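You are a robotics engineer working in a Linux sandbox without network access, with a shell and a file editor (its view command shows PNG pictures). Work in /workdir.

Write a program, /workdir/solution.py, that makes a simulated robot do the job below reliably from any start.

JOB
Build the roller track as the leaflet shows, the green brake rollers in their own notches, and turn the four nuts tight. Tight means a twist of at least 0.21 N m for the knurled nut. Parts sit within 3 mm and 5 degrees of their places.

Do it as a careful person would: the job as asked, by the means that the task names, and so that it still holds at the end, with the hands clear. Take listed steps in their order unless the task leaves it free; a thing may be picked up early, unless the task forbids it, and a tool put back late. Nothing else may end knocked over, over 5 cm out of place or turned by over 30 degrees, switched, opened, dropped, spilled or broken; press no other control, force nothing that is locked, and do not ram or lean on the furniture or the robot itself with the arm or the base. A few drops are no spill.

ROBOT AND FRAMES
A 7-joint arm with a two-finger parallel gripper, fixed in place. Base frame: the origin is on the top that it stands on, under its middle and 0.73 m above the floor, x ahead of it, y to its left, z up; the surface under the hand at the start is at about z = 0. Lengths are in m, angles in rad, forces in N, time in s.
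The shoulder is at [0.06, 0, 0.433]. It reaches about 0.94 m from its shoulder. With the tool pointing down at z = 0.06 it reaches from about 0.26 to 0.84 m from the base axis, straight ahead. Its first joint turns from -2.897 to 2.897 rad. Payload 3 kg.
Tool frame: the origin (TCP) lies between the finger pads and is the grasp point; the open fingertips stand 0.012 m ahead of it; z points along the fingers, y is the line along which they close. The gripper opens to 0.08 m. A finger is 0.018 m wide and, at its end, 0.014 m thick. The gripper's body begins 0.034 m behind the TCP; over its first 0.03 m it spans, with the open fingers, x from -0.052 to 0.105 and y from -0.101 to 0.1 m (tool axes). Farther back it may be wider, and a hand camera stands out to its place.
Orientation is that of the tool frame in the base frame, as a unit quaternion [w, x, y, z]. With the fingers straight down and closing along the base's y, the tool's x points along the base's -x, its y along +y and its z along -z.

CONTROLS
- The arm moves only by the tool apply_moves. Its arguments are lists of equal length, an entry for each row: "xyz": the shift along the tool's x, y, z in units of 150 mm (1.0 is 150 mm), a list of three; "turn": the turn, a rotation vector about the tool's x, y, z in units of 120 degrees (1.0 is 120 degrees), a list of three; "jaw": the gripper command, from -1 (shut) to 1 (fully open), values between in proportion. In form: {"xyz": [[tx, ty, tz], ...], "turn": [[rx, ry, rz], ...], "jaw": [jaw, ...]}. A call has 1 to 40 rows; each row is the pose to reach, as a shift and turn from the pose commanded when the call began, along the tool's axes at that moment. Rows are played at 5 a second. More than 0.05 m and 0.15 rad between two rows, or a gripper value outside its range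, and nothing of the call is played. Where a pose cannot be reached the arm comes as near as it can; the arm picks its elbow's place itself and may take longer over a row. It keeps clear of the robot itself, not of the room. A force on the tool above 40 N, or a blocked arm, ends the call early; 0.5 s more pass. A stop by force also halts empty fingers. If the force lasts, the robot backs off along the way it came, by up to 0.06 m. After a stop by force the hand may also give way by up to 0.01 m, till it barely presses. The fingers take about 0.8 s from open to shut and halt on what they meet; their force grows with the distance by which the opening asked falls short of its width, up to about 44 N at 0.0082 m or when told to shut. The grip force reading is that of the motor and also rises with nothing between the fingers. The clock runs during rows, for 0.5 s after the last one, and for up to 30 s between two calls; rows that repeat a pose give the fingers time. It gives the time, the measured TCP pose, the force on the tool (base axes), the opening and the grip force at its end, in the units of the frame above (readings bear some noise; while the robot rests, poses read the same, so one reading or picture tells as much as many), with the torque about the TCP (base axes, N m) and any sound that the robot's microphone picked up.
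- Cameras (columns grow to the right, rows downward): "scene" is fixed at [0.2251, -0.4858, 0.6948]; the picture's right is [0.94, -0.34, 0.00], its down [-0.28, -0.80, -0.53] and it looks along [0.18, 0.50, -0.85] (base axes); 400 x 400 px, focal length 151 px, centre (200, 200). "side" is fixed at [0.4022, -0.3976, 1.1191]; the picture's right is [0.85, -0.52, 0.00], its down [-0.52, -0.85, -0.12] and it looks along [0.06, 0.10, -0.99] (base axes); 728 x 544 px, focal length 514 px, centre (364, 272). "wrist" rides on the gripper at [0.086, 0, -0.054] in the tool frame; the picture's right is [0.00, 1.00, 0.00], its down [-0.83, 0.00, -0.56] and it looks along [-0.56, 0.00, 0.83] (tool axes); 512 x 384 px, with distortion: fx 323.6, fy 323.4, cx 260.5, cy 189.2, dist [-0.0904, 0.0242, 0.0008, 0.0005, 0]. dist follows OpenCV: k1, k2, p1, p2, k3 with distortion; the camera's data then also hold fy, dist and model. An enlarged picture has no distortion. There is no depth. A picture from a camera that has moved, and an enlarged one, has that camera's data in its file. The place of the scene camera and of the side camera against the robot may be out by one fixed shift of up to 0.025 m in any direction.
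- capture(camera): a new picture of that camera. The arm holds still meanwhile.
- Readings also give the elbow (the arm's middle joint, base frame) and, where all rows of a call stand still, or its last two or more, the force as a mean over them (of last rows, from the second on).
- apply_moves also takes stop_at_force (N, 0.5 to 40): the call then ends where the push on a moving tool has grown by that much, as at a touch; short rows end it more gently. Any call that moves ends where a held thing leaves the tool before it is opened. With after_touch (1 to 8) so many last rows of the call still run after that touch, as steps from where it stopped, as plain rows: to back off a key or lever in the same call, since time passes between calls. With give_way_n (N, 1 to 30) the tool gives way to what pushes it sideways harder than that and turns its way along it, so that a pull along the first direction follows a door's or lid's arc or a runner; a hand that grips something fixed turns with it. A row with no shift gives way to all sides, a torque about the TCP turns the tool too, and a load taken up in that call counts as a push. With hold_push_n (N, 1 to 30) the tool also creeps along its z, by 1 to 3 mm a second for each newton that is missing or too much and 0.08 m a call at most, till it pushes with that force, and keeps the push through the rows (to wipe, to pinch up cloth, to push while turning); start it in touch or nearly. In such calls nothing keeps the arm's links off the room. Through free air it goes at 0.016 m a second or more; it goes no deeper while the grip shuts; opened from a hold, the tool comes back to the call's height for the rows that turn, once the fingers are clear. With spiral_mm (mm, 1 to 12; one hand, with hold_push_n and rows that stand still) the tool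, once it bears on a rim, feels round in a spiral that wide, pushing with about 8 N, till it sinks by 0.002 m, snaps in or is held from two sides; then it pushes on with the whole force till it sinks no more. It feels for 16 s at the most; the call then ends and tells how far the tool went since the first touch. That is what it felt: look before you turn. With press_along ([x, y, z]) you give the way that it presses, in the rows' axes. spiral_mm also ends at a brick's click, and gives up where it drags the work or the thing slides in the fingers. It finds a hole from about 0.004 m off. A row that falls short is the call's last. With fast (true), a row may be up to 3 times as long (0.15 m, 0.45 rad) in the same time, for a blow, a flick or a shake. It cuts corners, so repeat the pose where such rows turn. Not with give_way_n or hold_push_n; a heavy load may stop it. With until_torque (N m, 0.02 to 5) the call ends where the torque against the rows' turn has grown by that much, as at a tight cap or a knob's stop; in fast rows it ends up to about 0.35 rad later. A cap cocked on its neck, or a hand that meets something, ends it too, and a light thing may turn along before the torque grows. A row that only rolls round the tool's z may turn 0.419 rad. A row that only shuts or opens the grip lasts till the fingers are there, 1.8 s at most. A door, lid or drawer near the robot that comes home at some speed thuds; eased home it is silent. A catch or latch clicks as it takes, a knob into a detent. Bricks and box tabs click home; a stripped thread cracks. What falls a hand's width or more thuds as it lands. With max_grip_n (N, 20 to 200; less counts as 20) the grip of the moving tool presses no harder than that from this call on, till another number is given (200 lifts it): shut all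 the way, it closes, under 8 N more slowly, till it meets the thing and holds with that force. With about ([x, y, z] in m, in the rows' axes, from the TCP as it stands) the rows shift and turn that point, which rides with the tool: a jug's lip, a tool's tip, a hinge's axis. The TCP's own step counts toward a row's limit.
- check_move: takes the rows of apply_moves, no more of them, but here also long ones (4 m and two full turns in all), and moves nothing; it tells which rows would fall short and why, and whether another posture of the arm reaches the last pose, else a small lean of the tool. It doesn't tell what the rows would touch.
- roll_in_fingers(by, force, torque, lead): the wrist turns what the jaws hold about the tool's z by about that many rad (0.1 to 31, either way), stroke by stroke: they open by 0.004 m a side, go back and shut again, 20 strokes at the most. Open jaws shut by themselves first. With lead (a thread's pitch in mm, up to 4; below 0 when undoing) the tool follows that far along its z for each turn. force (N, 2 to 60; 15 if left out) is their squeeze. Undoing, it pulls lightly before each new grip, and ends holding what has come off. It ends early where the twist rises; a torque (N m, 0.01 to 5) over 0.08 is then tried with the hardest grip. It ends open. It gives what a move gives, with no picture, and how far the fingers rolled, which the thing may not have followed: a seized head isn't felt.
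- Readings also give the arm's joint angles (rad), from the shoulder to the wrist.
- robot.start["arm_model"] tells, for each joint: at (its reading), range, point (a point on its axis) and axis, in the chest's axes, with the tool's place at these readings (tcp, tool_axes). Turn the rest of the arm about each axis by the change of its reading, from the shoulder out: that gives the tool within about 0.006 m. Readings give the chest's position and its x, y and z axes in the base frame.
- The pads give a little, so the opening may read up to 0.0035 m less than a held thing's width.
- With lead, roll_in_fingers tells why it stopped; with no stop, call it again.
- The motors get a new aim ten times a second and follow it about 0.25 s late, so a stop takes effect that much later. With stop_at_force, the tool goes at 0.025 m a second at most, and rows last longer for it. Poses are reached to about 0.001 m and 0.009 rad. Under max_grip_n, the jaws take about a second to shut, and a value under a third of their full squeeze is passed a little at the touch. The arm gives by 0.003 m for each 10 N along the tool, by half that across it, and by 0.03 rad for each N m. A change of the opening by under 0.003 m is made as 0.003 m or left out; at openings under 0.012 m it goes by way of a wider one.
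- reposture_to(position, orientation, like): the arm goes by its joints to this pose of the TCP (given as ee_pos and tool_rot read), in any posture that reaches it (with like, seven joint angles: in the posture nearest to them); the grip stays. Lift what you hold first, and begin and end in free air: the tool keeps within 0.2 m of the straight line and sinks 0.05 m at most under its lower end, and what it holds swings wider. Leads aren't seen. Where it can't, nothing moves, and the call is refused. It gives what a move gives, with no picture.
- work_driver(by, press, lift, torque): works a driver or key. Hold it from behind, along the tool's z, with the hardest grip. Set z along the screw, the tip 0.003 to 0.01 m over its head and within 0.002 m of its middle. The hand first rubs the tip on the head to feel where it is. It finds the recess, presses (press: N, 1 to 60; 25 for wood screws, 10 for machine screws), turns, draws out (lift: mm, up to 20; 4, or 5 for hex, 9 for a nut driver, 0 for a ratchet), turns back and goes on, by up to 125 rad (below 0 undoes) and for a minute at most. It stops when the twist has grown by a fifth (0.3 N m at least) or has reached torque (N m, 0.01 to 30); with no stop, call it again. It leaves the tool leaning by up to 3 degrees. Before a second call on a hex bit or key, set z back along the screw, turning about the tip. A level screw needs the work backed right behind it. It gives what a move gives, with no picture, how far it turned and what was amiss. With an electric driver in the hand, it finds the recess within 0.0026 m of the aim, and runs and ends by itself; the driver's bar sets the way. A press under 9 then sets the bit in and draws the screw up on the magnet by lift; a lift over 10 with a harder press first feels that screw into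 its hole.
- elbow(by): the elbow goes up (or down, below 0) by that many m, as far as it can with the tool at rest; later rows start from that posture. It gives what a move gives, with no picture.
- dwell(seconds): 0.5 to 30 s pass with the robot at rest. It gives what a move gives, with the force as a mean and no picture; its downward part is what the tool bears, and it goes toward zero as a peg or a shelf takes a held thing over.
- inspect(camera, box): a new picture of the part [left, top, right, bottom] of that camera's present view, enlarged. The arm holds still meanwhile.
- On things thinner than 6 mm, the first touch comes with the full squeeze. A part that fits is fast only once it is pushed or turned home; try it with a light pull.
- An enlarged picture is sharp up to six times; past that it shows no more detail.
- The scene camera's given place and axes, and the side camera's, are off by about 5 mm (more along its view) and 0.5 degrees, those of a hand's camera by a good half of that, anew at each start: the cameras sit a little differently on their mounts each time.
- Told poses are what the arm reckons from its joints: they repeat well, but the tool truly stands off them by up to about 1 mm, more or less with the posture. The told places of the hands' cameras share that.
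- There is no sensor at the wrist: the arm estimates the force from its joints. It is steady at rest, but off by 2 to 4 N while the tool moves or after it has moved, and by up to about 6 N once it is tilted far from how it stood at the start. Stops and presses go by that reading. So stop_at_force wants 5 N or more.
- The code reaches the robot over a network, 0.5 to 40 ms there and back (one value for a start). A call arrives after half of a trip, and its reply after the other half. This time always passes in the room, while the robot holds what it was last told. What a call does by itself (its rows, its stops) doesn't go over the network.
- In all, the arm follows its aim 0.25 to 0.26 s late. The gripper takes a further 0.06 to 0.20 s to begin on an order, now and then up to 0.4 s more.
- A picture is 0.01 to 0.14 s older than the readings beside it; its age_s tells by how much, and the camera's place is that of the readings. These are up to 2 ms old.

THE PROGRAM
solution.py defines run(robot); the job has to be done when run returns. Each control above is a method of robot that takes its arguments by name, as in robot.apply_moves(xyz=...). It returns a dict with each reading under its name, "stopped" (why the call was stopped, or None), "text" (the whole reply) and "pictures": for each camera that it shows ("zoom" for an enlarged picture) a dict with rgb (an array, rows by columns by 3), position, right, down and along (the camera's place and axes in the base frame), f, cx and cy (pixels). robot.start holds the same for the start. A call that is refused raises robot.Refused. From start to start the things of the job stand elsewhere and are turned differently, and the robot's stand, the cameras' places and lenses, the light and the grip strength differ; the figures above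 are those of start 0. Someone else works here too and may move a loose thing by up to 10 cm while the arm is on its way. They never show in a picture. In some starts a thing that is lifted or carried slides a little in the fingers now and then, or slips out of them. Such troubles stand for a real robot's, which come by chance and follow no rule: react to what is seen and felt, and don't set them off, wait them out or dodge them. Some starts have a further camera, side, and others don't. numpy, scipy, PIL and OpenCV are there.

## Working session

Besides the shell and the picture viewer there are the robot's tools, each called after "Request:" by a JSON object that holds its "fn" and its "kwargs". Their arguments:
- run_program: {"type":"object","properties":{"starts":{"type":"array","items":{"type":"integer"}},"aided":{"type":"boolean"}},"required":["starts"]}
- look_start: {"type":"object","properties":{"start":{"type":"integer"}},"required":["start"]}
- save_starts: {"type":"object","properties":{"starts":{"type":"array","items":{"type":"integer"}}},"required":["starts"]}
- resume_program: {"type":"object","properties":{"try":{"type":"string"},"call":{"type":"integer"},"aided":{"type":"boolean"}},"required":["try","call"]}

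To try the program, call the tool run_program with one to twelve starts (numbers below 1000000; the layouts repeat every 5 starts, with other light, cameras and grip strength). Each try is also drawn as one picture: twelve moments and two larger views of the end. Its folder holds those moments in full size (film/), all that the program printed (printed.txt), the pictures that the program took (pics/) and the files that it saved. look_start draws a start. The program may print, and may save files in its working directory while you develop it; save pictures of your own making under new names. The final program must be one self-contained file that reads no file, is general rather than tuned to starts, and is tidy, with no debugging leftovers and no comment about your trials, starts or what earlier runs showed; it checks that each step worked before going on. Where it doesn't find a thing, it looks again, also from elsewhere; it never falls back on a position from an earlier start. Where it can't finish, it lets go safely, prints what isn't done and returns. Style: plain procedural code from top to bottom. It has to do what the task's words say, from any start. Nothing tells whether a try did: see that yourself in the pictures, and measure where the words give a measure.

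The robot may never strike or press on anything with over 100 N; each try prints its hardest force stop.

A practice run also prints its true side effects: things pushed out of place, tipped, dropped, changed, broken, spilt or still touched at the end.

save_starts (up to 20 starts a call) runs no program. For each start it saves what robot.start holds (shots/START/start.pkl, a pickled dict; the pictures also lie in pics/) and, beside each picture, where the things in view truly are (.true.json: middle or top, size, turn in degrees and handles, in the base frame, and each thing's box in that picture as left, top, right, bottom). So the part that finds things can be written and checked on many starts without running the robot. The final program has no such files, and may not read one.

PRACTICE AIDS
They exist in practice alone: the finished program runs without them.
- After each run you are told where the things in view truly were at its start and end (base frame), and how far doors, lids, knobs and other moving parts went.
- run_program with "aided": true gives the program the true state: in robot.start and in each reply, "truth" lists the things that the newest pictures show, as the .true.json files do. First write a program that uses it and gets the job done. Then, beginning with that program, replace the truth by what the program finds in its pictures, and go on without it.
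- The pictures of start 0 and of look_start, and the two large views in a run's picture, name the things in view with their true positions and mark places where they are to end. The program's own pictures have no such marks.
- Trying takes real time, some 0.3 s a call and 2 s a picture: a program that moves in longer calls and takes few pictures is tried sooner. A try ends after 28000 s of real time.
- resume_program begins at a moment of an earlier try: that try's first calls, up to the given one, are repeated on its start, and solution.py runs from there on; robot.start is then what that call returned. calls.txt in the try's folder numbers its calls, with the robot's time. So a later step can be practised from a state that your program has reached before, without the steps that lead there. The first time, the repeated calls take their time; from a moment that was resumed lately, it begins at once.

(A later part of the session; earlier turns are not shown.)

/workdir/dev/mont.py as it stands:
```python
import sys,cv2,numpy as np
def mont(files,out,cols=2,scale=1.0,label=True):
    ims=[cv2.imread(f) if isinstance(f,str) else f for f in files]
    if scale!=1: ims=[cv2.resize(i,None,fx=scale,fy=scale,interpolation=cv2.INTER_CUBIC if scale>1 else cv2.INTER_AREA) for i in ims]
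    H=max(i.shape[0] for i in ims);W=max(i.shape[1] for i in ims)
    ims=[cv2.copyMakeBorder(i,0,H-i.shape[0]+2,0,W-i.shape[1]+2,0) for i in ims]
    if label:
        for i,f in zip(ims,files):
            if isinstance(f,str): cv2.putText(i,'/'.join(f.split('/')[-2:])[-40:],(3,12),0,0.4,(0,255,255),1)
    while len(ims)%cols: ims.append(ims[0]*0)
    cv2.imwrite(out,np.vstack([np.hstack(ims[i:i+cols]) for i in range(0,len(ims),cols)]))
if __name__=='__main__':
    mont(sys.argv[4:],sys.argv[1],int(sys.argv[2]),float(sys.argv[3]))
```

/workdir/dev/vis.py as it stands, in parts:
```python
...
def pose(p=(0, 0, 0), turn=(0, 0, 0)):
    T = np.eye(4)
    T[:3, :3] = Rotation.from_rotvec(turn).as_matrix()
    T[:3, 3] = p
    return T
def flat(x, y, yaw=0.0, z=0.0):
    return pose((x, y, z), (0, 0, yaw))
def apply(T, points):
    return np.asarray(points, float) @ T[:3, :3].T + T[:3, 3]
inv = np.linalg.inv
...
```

```bash
cd /workdir; r=$(ls -d runs/*|tail -1); head -40 $r/printed.txt | cut -c1-250
```

```text
clock=6.3 ee_pos=[0.0204, -0.2397, 0.1201] tool_rot=[0.051, -0.705, 0.705, 0.051] ft_force=[-0.5, -1.2, 1.0] torque=[0.15, -0.21, -0.12] width=0.04 gripper_force=0.1 joint angles=[-1.756, 0.194, -0.082, 3.035, -0.398, 0.058, -3.009] stopped=None
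yaw 90 lean 0 (row 14: BODY; short by 0.008 m and 0.0 rad; NOPOST)
yaw 90 lean 0.2 (row 15: BODY; short by 0.006 m and 0.0 rad; NOPOST; it does with the tool turned by [0.524, 0.0, 0.0] rad about the base axes)
yaw 90 lean 0.3 (row 16: BODY; short by 0.007 m and 0.0 rad; NOPOST; it does with the tool turned by [0.524, 0.0, 0.0] rad about the base axes)
yaw 90 lean 0.4 (row 17: BODY; short by 0.006 m and 0.017 rad; NOPOST; it does with the tool turned by [0.262, 0.0, 0.0] rad about the base axes)
yaw 90 lean 0.5 (row 18: BODY; short by 0.003 m and 0.017 rad; NOPOST; it does with the tool turned by [0.192, 0.157, 0.087] rad about the base axes)
yaw 90 lean 0.6 (row 20: BODY; short by 0.005 m and 0.017 rad; NOPOST; it does with the tool turned by [0.192, 0.157, 0.105] rad about the base axes)
yaw 110 lean 0 (row 14: BODY; short by 0.01 m and 0.017 rad; NOPOST)
yaw 110 lean 0.2 (row 15: BODY; short by 0.008 m and 0.017 rad; NOPOST; it does with the tool turned by [0.489, 0.175, 0.0] rad about the base axes)
yaw 110 lean 0.3 (row 15: BODY; short by 0.003 m and 0.017 rad; NOPOST; it does with the tool turned by [0.489, 0.175, 0.0] rad about the base axes)
yaw 110 lean 0.4 (row 16: BODY; short by 0.004 m and 0.017 rad; NOPOST; it does with the tool turned by [0.489, 0.175, 0.0] rad about the base axes)
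yaw 110 lean 0.5 (row 17: BODY; short by 0.003 m and 0.017 rad; NOPOST; it does with the tool turned by [0.244, 0.087, 0.0] rad about the base axes)
yaw 110 lean 0.6 (row 19: BODY; short by 0.007 m and 0.035 rad; NOPOST; it does with the tool turned by [0.244, 0.087, 0.0] rad about the base axes)
y -0.16 lean 0 (row 16: BODY; short by 0.008 m and 0.0 rad; NOPOST; it does with the tool turned by [0.524, 0.0, 0.0] rad about the base axes)
y -0.16 lean 0.2 (row 18: BODY; short by 0.009 m and 0.0 rad; NOPOST; it does with the tool turned by [0.262, 0.0, 0.0] rad about the base axes)
y -0.16 lean 0.4 every row is in reach
y -0.175 lean 0 (row 19: BODY; short by 0.008 m and 0.0 rad; NOPOST; it does with the tool turned by [0.192, 0.192, 0.0] rad about the base axes)
y -0.175 lean 0.2 every row is in reach
y -0.175 lean 0.4 every row is in reach
y -0.19 lean 0 every row is in reach
y -0.19 lean 0.2 every row is in reach
y -0.19 lean 0.4 every row is in reach
y -0.207 lean 0 every row is in reach
y -0.207 lean 0.2 every row is in reach
y -0.207 lean 0.4 every row is in reach
clock=10.6 ee_pos=[0.0201, -0.2401, 0.1201] tool_rot=[-0.052, 0.706, -0.704, -0.054] ft_force=[0.3, -1.7, 1.1] torque=[0.39, -0.01, -0.17] width=0.04 gripper_force=0.1 joint angles=[-1.368, 0.497, -0.483, 2.559, -2.55, -0.337, -0.827] stopped=None
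yaw 90 lean 0 (row 14: BODY; short by 0.009 m and 0.0 rad; NOPOST)
yaw 90 lean 0.2 (row 15: BODY; short by 0.006 m and 0.0 rad; NOPOST; it does with the tool turned by [0.524, 0.0, 0.0] rad about the base axes)
yaw 90 lean 0.3 (row 16: BODY; short by 0.008 m and 0.0 rad; NOPOST; it does with the tool turned by [0.524, 0.0, 0.0] rad about the base axes)
yaw 90 lean 0.4 (row 17: BODY; short by 0.007 m and 0.017 rad; NOPOST; it does with the tool turned by [0.262, 0.0, 0.0] rad about the base axes)
yaw 90 lean 0.5 (row 18: BODY; short by 0.004 m and 0.017 rad; NOPOST; it does with the tool turned by [0.192, 0.157, 0.087] rad about the base axes)
yaw 90 lean 0.6 (row 20: BODY; short by 0.006 m and 0.017 rad; NOPOST; it does with the tool turned by [0.192, 0.157, 0.105] rad about the base axes)
yaw 110 lean 0 (row 14: BODY; short by 0.01 m and 0.017 rad; NOPOST)
yaw 110 lean 0.2 (row 15: BODY; short by 0.009 m and 0.017 rad; NOPOST; it does with the tool turned by [0.489, 0.175, 0.0] rad about the base axes)
yaw 110 lean 0.3 (row 15: BODY; short by 0.004 m and 0.017 rad; NOPOST; it does with the tool turned by [0.489, 0.175, 0.0] rad about the base axes)
yaw 110 lean 0.4 (row 16: BODY; short by 0.005 m and 0.017 rad; NOPOST; it does with the tool turned by [0.489, 0.175, 0.0] rad about the base axes)
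yaw 110 lean 0.5 (row 17: BODY; short by 0.003 m and 0.017 rad; NOPOST; it does with the tool turned by [0.244, 0.087, 0.0] rad about the base axes)
yaw 110 lean 0.6 (row 19: BODY; short by 0.008 m and 0.035 rad; NOPOST; it does with the tool turned by [0.244, 0.087, 0.0] rad about the base axes)
y -0.16 lean 0 (row 16: BODY; short by 0.008 m and 0.017 rad; NOPOST; it does with the tool turned by [0.524, 0.0, 0.0] rad about the base axes)
y -0.16 lean 0.2 (row 18: BODY; short by 0.009 m and 0.0 rad; NOPOST; it does with the tool turned by [0.262, 0.0, 0.0] rad about the base axes)
```

```bash
cd /workdir
cat > dev/mot.py <<'EOF'
now = {}
def note(reply):
    now['reply'] = reply
    w, x, y, z = reply['tool_rot']
    now['tool'] = pose(reply['ee_pos'], Rotation.from_quat([x, y, z, w]).as_rotvec())
    now['width'] = reply['width']
    return reply
def hand(p, yaw, tilt=0.0, lean=0.0):
    T = pose(p)
    T[:3, :3] = Rotation.from_euler('ZYX', [yaw, tilt, lean]).as_matrix() @ np.diag([-1.0, 1.0, -1.0])
    return T
def shifted(T, by):
    return pose(by) @ T
def difference(A, B):
    D = inv(A) @ B
    return D[:3, 3], Rotation.from_matrix(D[:3, :3]).as_rotvec()
def rows_through(start, stations, step):
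    rows, last = [], start
    for T in stations:
        shift, turn = difference(last, T)
        n = max(1, int(np.ceil(max(np.linalg.norm(shift) / step, np.linalg.norm(turn) / 0.13))))
        rows += [last @ pose(shift * k / n, turn * k / n) for k in range(1, n + 1)]
        last = T
    return rows
def as_rows(start, rows):
    parts = [difference(start, T) for T in rows]
    return dict(xyz=[(s / 0.15).tolist() for s, _ in parts], turn=[(t / np.radians(120)).tolist() for _, t in parts], jaw=[now['jaw']] * len(rows))
def move(robot, *stations, step=0.04, **options):
    start = now['tool']
    rows = rows_through(start, stations, step)
    while rows:
        reply = note(robot.apply_moves(**as_rows(start, rows[:40]), **options))
        if reply['stopped']:
            break
        start, rows = rows[:40][-1], rows[40:]
    return reply
def shift(robot, by, **options):
    return move(robot, shifted(now['tool'], by), **options)
def settle(robot, T, within=0.0006):
    for attempt in range(6):
        off, turn = difference(now['tool'], T)
        if np.hypot(*off[:2]) < within + attempt * 0.00006 and abs(off[2]) < 0.001 and np.abs(turn).max() < 0.005 + attempt * 0.0005:
            return True
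        move(robot, now['tool'] @ pose(off, turn * (np.abs(turn) > 0.004)))
    return False
def jaws(robot, width, **options):
    now['jaw'] = float(np.clip(width / 0.04 - 1, -1, 1))
    return move(robot, now['tool'], **options)
def show(tag):
    r = now['reply']
    print(tag, r['clock'], np.round(np.array(r['ee_pos']) * 1e3, 1), r['tool_rot'], 'F', r['ft_force'], 'M', r['torque'], 'w', r['width'], r['gripper_force'], r['stopped'] or '', [l for l in r['text'].split('\n') if l.split(':')[0] not in ('clock','ee_pos','tool_rot','ft_force','torque','width','gripper_force','joint angles','elbow','chest position','chest axes',"joints allow a turn about the tool's z of")] or '')
def snap(robot, name, box=(0, 0, 512, 384), camera='wrist'):
    import pickle
    r = robot.inspect(camera=camera, box=list(box)); pic = r['pictures']['zoom']
    cv2.imwrite(name + '.png', pic['rgb'][..., ::-1]); pickle.dump(dict(pic, state={k: v for k, v in now['reply'].items() if k != 'pictures'}), open(name + '.pkl', 'wb'))
    return r
EOF
cat > dev/e7.py <<'EOF'
def run(robot):
    note(robot.start); now['jaw'] = 1
    H = np.pi / 2
    F = flat(.4745, -.2047, 0)
    move(robot, shifted(now['tool'], [0, 0, .01]), hand([.45, -.3, .38], 0), hand([.3, -.25, .15], H))
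    jaws(robot, .033)
    # roller
    move(robot, hand([.213, -.208, .07], H)); settle(robot, hand([.213, -.208, .05], H)); show('over')
    shift(robot, [0, 0, -.022], step=.003, stop_at_force=10); show('down')
    jaws(robot, 0); show('grip'); shift(robot, [0, 0, .07]); show('lift'); snap(robot, 'r_hand')
    P = apply(F, [-.1594, 0, .039])
    move(robot, hand(P + [0, 0, .06], H)); settle(robot, hand(P + [0, 0, .017], H)); show('over'); snap(robot, 'r_over')
    shift(robot, [0, 0, -.02], step=.001, stop_at_force=8); show('down'); snap(robot, 'r_in')
    jaws(robot, .031); show('open'); shift(robot, [0, 0, .08]); show('up'); snap(robot, 'r_done')
    # rail
    move(robot, hand([.331, -.405, .12], np.radians(6)))
    jaws(robot, .034)
    settle(robot, hand([.331, -.405, .04], np.radians(6))); shift(robot, [0, 0, -.0215], step=.003, stop_at_force=10); show('down')
    jaws(robot, 0); show('grip'); shift(robot, [0, 0, .1]); show('lift'); snap(robot, 'g_hand')
    P = apply(F, [0, -.081, .046 + .0185])
    move(robot, hand(P + [0, 0, .055], 0), step=.03); settle(robot, hand(P + [0, 0, .034], 0)); show('over'); snap(robot, 'g_over')
    snap(robot, 'g_side', (200, 100, 500, 325), 'side')
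    shift(robot, [0, 0, -.036], step=.001, stop_at_force=8); show('down'); snap(robot, 'g_in')
    snap(robot, 'g_side2', (200, 100, 500, 325), 'side')
    jaws(robot, .03); show('open'); shift(robot, [0, 0, .08]); show('up')
    # nut
    move(robot, hand([.2, -.36, .15], H / 2), hand([.08, -.354, .08], H)); jaws(robot, .04)
    settle(robot, hand([.08, -.354, .035], H)); snap(robot, 'n_before'); shift(robot, [0, 0, -.02], step=.003, stop_at_force=10); show('down')
    jaws(robot, 0); show('grip'); shift(robot, [0, 0, .09]); show('lift'); snap(robot, 'n_hand'); snap(robot, 'n_handz', (176, 256, 346, 384))
    P = apply(F, [-.186, -.081, .076 + .015])
    move(robot, hand(P + [0, 0, .02], H)); settle(robot, hand(P + [0, 0, .004], H)); show('over'); snap(robot, 'n_over', (176, 226, 346, 354))
    shift(robot, [0, 0, -.014], step=.0007, stop_at_force=6); show('down'); snap(robot, 'n_in', (176, 226, 346, 354))
    for k in range(5):
        note(robot.roll_in_fingers(by=12, force=20, torque=0.3, lead=1.0)); show('roll'); print(now['reply']['joint angles']); snap(robot, f'n_roll{k}', (176, 226, 346, 354))
    shift(robot, [0, 0, .08])
EOF
cat dev/vis.py dev/mot.py dev/e7.py > solution.py
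```

```text
(no output)
```

Request:
{"fn": "run_program", "kwargs": {"starts": [0], "aided": true}}

```text
start 0: the program ran to its end; ended at 249 s after 61 calls; force stops 0; side effects: none; picture: runs/009_start0/film.png
truly, at the start (base frame, m): steel roller middle [0.213, -0.208, 0.026], turned 0.0 degrees; steel roller middle [0.783, -0.208, 0.026], turned 0.0 degrees; steel roller middle [0.121, -0.208, 0.026], turned 0.0 degrees; green brake roller middle [0.829, -0.208, 0.026], turned 0.0 degrees; steel roller middle [0.737, -0.208, 0.026], turned 0.0 degrees; steel roller middle [0.075, -0.208, 0.026], turned 0.0 degrees; green brake roller middle [0.875, -0.208, 0.026], turned 0.0 degrees; steel roller middle [0.167, -0.208, 0.026], turned 0.0 degrees; end stop middle [-0.045, -0.25, 0.038], turned 0.0 degrees; guide rail middle [0.331, -0.405, 0.009], turned 6.0 degrees; guide rail middle [0.637, -0.343, 0.009], turned -1.0 degrees; knurled nut middle [-0.02, -0.379, 0.009], turned -91.0 degrees; knurled nut middle [0.08, -0.354, 0.009], turned -57.0 degrees; knurled nut middle [0.024, -0.289, 0.009], turned -117.0 degrees; knurled nut middle [0.006, -0.226, 0.009], turned -89.0 degrees; track leaflet middle [0.439, 0.022, 0.133], turned -1.0 degrees
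truly, at the end (base frame, m): steel roller middle [0.315, -0.204, 0.036], turned 0.0 degrees; steel roller middle [0.783, -0.208, 0.026], turned 0.0 degrees; steel roller middle [0.121, -0.208, 0.026], turned 0.0 degrees; green brake roller middle [0.829, -0.208, 0.026], turned 0.0 degrees; steel roller middle [0.737, -0.208, 0.026], turned 0.0 degrees; steel roller middle [0.075, -0.208, 0.026], turned 0.0 degrees; green brake roller middle [0.875, -0.208, 0.026], turned 0.0 degrees; steel roller middle [0.167, -0.208, 0.026], turned 0.0 degrees; end stop middle [-0.045, -0.25, 0.038], turned 0.0 degrees; guide rail middle [0.475, -0.286, 0.054], turned 0.0 degrees; guide rail middle [0.637, -0.343, 0.009], turned -1.0 degrees; knurled nut middle [-0.02, -0.379, 0.009], turned -91.0 degrees; knurled nut middle [0.289, -0.286, 0.071], turned -86.0 degrees; knurled nut middle [0.024, -0.289, 0.009], turned -117.0 degrees; knurled nut middle [0.006, -0.226, 0.009], turned -89.0 degrees; track leaflet middle [0.439, 0.022, 0.133], turned -1.0 degrees
001, -0.002, 1.0, 0.001] F [-0.6, -0.8, -0.1] M [0.17, -0.12, -0.1] w 0.0295 0.1  
down 56.2 [  79.6 -354.3   15.7] [0.001, 0.708, -0.706, 0.0] F [-1.1, -0.5, 0.8] M [0.22, -0.06, 0.03] w 0.0394 0.0  
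grip 57.1 [  79.5 -354.3   15.7] [0.001, 0.708, -0.706, 0.0] F [-1.2, -0.1, 0.8] M [0.23, -0.08, 0.02] w 0.0266 43.7  ['mean force: [-1.19, -0.36, 0.75]']
lift 59.0 [  79.4 -354.3  104.8] [0.001, 0.708, -0.706, 0.0] F [-0.5, -0.5, -0.1] M [0.19, -0.03, -0.13] w 0.0266 44.2  
over 63.0 [ 288.7 -285.9   94.4] [0.001, 0.708, -0.706, 0.0] F [-2.2, 1.1, -1.3] M [-0.05, -0.06, 0.04] w 0.0266 44.5  
down 66.6 [ 289.3 -286.    84.7] [0.001, 0.708, -0.706, 0.0] F [-1.0, -0.1, 0.1] M [0.15, -0.15, -0.12] w 0.0262 44.4 stopped in row 15: the force on the tool changed by as much as was asked; the commanded pose now lies on the row's line, as far along as the tool got ["stopped in row 15: the force on the tool changed by as much as was asked; the commanded pose now lies on the row's line, as far along as the tool got"]
roll 108.7 [ 289.3 -285.6   82.5] [-0.005, 0.48, 0.877, -0.001] F [-1.8, 0.5, -1.0] M [0.04, -0.09, -0.14] w 0.0417 0.0  ['mean force: [-1.69, 0.55, -1.0]', 'fingers rolled: 12.008', 'strokes: 5']
[-0.581, 0.497, -0.099, 2.628, 1.014, 0.051, -0.681]
roll 151.6 [ 289.2 -285.5   80.1] [-0.007, 0.976, -0.217, -0.008] F [-0.3, 0.9, -0.8] M [0.03, -0.16, -0.08] w 0.0406 0.1  ['mean force: [-0.25, 0.93, -0.75]', 'fingers rolled: 12.008', 'strokes: 5']
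[-0.185, 0.574, -0.443, 2.571, 1.321, 0.251, 1.695]
roll 202.5 [ 289.3 -285.7   78.5] [-0.01, 0.998, 0.061, -0.006] F [-1.9, 1.5, -0.2] M [-0.04, -0.27, -0.19] w 0.0408 0.0  ['mean force: [-1.84, 1.57, -0.05]', 'fingers rolled: 12.008', 'strokes: 5']
[-0.305, 0.55, -0.339, 2.578, 1.253, 0.194, 1.171]
roll 235.0 [ 289.5 -286.2   78.1] [-0.009, 0.519, 0.855, 0.003] F [-0.1, 0.8, -0.8] M [0.04, -0.07, -0.01] w 0.0405 0.1 the twist at the wrist rose to the torque asked for ['mean force: [-0.1, 1.14, -0.93]', 'fingers rolled: 2.164', 'strokes: 4', 'stopped: the twist at the wrist rose to the torque asked for']
[-0.696, 0.499, -0.024, 2.646, 0.813, 0.023, -0.442]
roll 247.6 [ 289.6 -286.2   77.9] [-0.008, 0.522, 0.853, 0.005] F [-1.0, -0.2, -0.5] M [0.11, -0.19, -0.14] w 0.0408 0.0 the twist at the wrist rose to the torque asked for ['mean force: [-1.04, -0.2, -0.38]', 'fingers rolled: 0.017', 'strokes: 2', 'stopped: the twist at the wrist rose to the torque asked for']
[-0.71, 0.501, -0.014, 2.646, 0.815, 0.019, -0.438]
```

```bash
cd /workdir; r=$(ls -d runs/*|tail -1); head -22 $r/printed.txt | cut -c1-330; python3 dev/mont.py v/a.png 4 0.75 $r/r_*.png $r/g_hand.png $r/g_over.png $r/g_in.png $r/n_before.png $r/n_hand*.png $r/n_over.png $r/n_in.png $r/n_roll[0134].png
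```

```text
over 8.4 [ 212.6 -208.3   49.6] [0.0, 0.708, -0.706, -0.001] F [-1.8, 1.4, -0.1] M [-0.01, -0.2, -0.09] w 0.033 0.0  
down 10.5 [ 212.2 -208.6   27.8] [0.001, 0.708, -0.706, -0.001] F [0.0, 1.0, 0.9] M [-0.04, 0.05, -0.04] w 0.033 0.0  
grip 11.4 [ 212.5 -208.6   27.8] [0.0, 0.708, -0.706, 0.0] F [0.6, 0.7, 0.9] M [-0.03, 0.04, -0.1] w 0.025 43.9  ['mean force: [0.61, 0.95, 1.45]']
lift 13.1 [ 213.1 -209.2   98. ] [0.001, 0.708, -0.706, -0.001] F [-1.2, 0.5, -1.7] M [0.02, -0.15, -0.21] w 0.025 43.9  
over 16.2 [ 315.5 -204.6   56.5] [0.001, -0.706, 0.708, -0.002] F [-0.5, 0.2, -1.0] M [0.02, 0.01, -0.06] w 0.025 44.0  
down 21.0 [ 315.6 -204.    38.4] [0.0, -0.707, 0.707, -0.002] F [-0.5, 0.0, -1.5] M [0.03, -0.02, -0.12] w 0.025 44.2 stopped in row 20: the force on the tool changed by as much as was asked; the commanded pose now lies on the row's line, as far along as the tool got ["stopped in row 20: the force on the tool changed by as much 
open 22.5 [ 315.6 -204.1   38.3] [0.0, -0.707, 0.707, -0.002] F [-0.7, 0.3, -0.1] M [-0.04, -0.09, -0.13] w 0.031 0.0  ['mean force: [-0.62, 0.29, -0.18]']
up 23.8 [ 315.7 -204.   118.3] [-0.001, -0.706, 0.708, -0.002] F [0.6, -0.7, 0.1] M [0.25, 0.02, -0.18] w 0.031 0.0  
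down 31.9 [ 330.6 -405.1   18.4] [-0.001, -0.054, 0.999, -0.001] F [-1.0, 0.4, 1.4] M [0.09, -0.06, -0.09] w 0.034 0.2  
grip 32.9 [ 330.6 -405.1   18.5] [0.0, -0.054, 0.999, -0.001] F [-0.7, 1.1, 2.9] M [0.03, 0.39, -0.22] w 0.0195 43.4  ['mean force: [-1.02, 0.46, 1.76]']
lift 34.7 [ 332.1 -405.   120.3] [-0.001, -0.054, 0.999, -0.001] F [-1.8, 0.3, -3.0] M [0.11, -0.18, -0.1] w 0.0195 44.3  
over 38.2 [ 474.  -285.9   98.1] [0.002, -0.002, 1.0, 0.002] F [-0.5, 0.0, -1.5] M [-0.03, -0.09, -0.07] w 0.0195 44.3  
down 46.4 [ 474.6 -285.3   63.8] [0.001, -0.002, 1.0, 0.002] F [-0.9, -0.4, 0.8] M [0.04, -0.08, -0.02] w 0.0195 44.1 stopped in row 36: the force on the tool changed by as much as was asked; the commanded pose now lies on the row's line, as far along as the tool got ["stopped in row 36: the force on the tool changed by as much 
open 47.6 [ 474.7 -285.3   63.8] [0.001, -0.002, 1.0, 0.002] F [-0.7, -0.2, 1.6] M [0.09, -0.12, -0.15] w 0.0295 0.0  ['mean force: [-0.63, -0.13, 1.5]']
up 48.7 [ 474.4 -285.9  143.4] [0.001, -0.002, 1.0, 0.001] F [-0.6, -0.8, -0.1] M [0.17, -0.12, -0.1] w 0.0295 0.1  
down 56.2 [  79.6 -354.3   15.7] [0.001, 0.708, -0.706, 0.0] F [-1.1, -0.5, 0.8] M [0.22, -0.06, 0.03] w 0.0394 0.0  
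grip 57.1 [  79.5 -354.3   15.7] [0.001, 0.708, -0.706, 0.0] F [-1.2, -0.1, 0.8] M [0.23, -0.08, 0.02] w 0.0266 43.7  ['mean force: [-1.19, -0.36, 0.75]']
lift 59.0 [  79.4 -354.3  104.8] [0.001, 0.708, -0.706, 0.0] F [-0.5, -0.5, -0.1] M [0.19, -0.03, -0.13] w 0.0266 44.2  
over 63.0 [ 288.7 -285.9   94.4] [0.001, 0.708, -0.706, 0.0] F [-2.2, 1.1, -1.3] M [-0.05, -0.06, 0.04] w 0.0266 44.5  
down 66.6 [ 289.3 -286.    84.7] [0.001, 0.708, -0.706, 0.0] F [-1.0, -0.1, 0.1] M [0.15, -0.15, -0.12] w 0.0262 44.4 stopped in row 15: the force on the tool changed by as much as was asked; the commanded pose now lies on the row's line, as far along as the tool got ["stopped in row 15: the force on the tool changed by as much 
roll 108.7 [ 289.3 -285.6   82.5] [-0.005, 0.48, 0.877, -0.001] F [-1.8, 0.5, -1.0] M [0.04, -0.09, -0.14] w 0.0417 0.0  ['mean force: [-1.69, 0.55, -1.0]', 'fingers rolled: 12.008', 'strokes: 5']
[-0.581, 0.497, -0.099, 2.628, 1.014, 0.051, -0.681]
```

View /workdir/v/a.png

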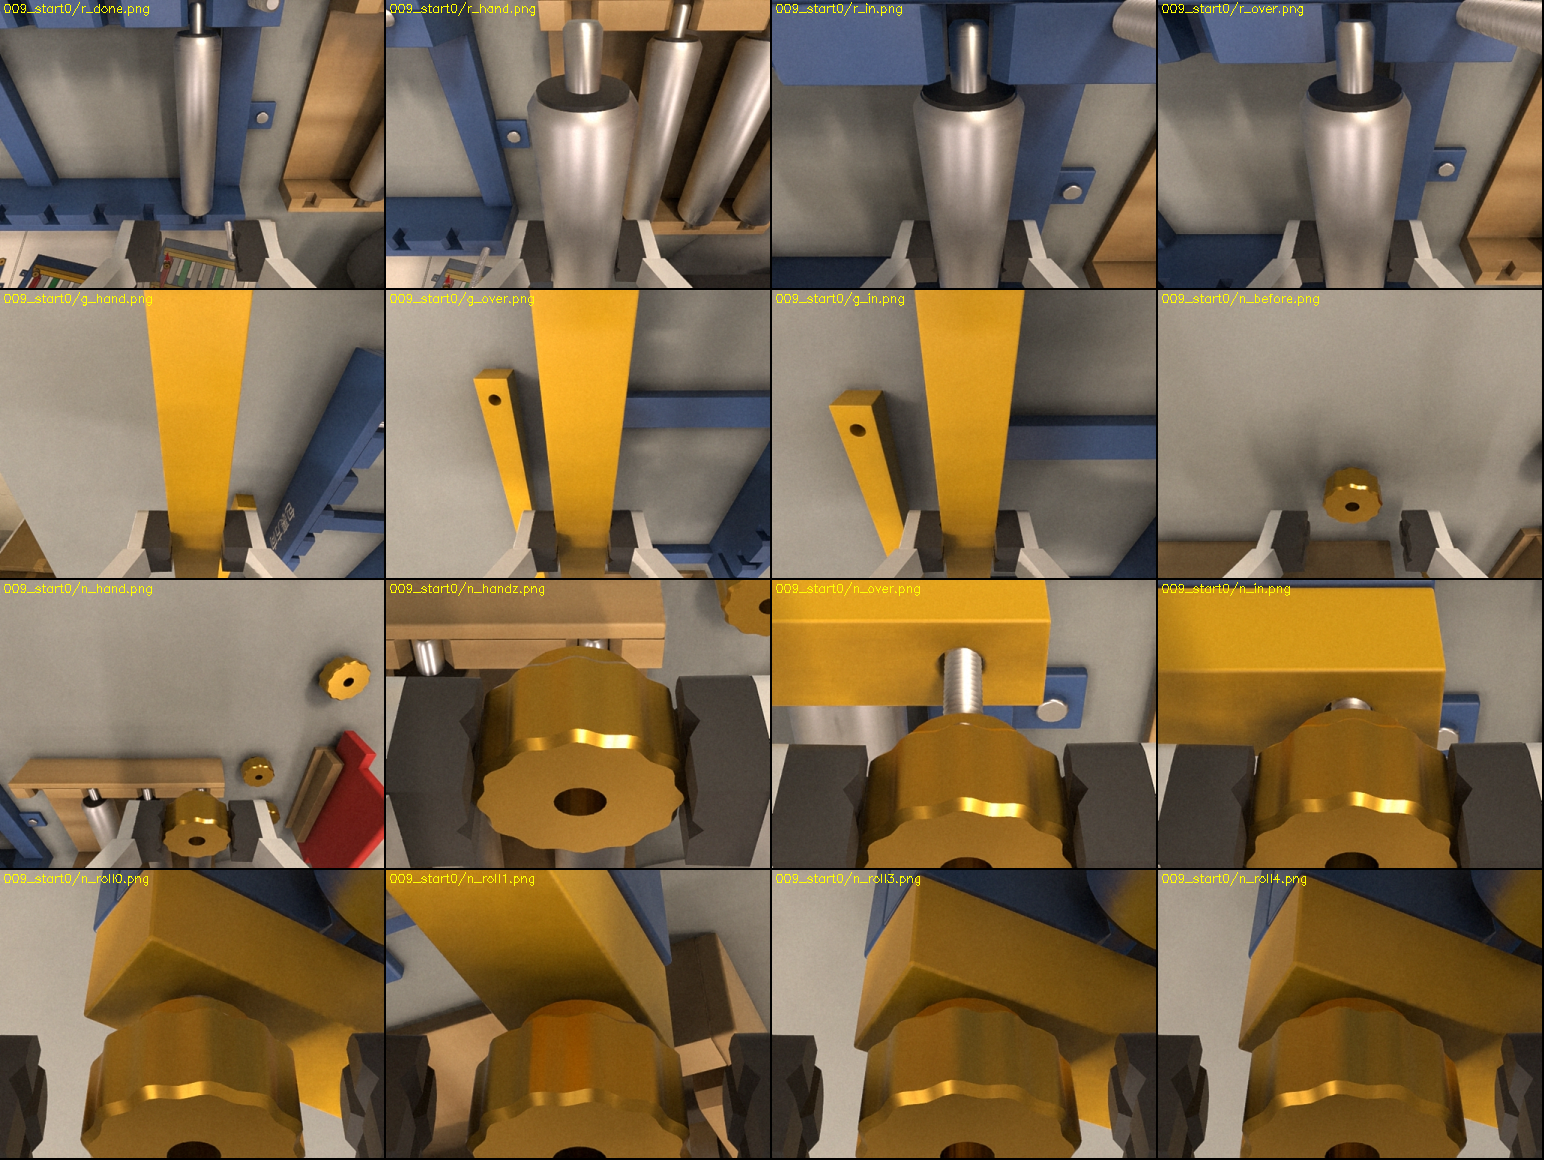

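```bash
cd /workdir; ls; ls dev runs shots | head -100
```

```text
dev
pics
runs
shots
solution.py
start0
v
dev:
base.py
e1.py
e2.py
e3.py
e4.py
e5.py
e6.py
e7.py
fit0.py
kin.py
mont.py
mot.py
t.py
t2.py
t3.py
t4.py
t5.py
tri.py
vis.py
x0.pkl

runs:
002_start1
003_start0
004_start0
005_start0
006_start2
007_start0
008_start3
009_start0

shots:
0
1
10
11
12
13
14
15
16
17
18
19
2
3
4
5
6
7
8
9
```

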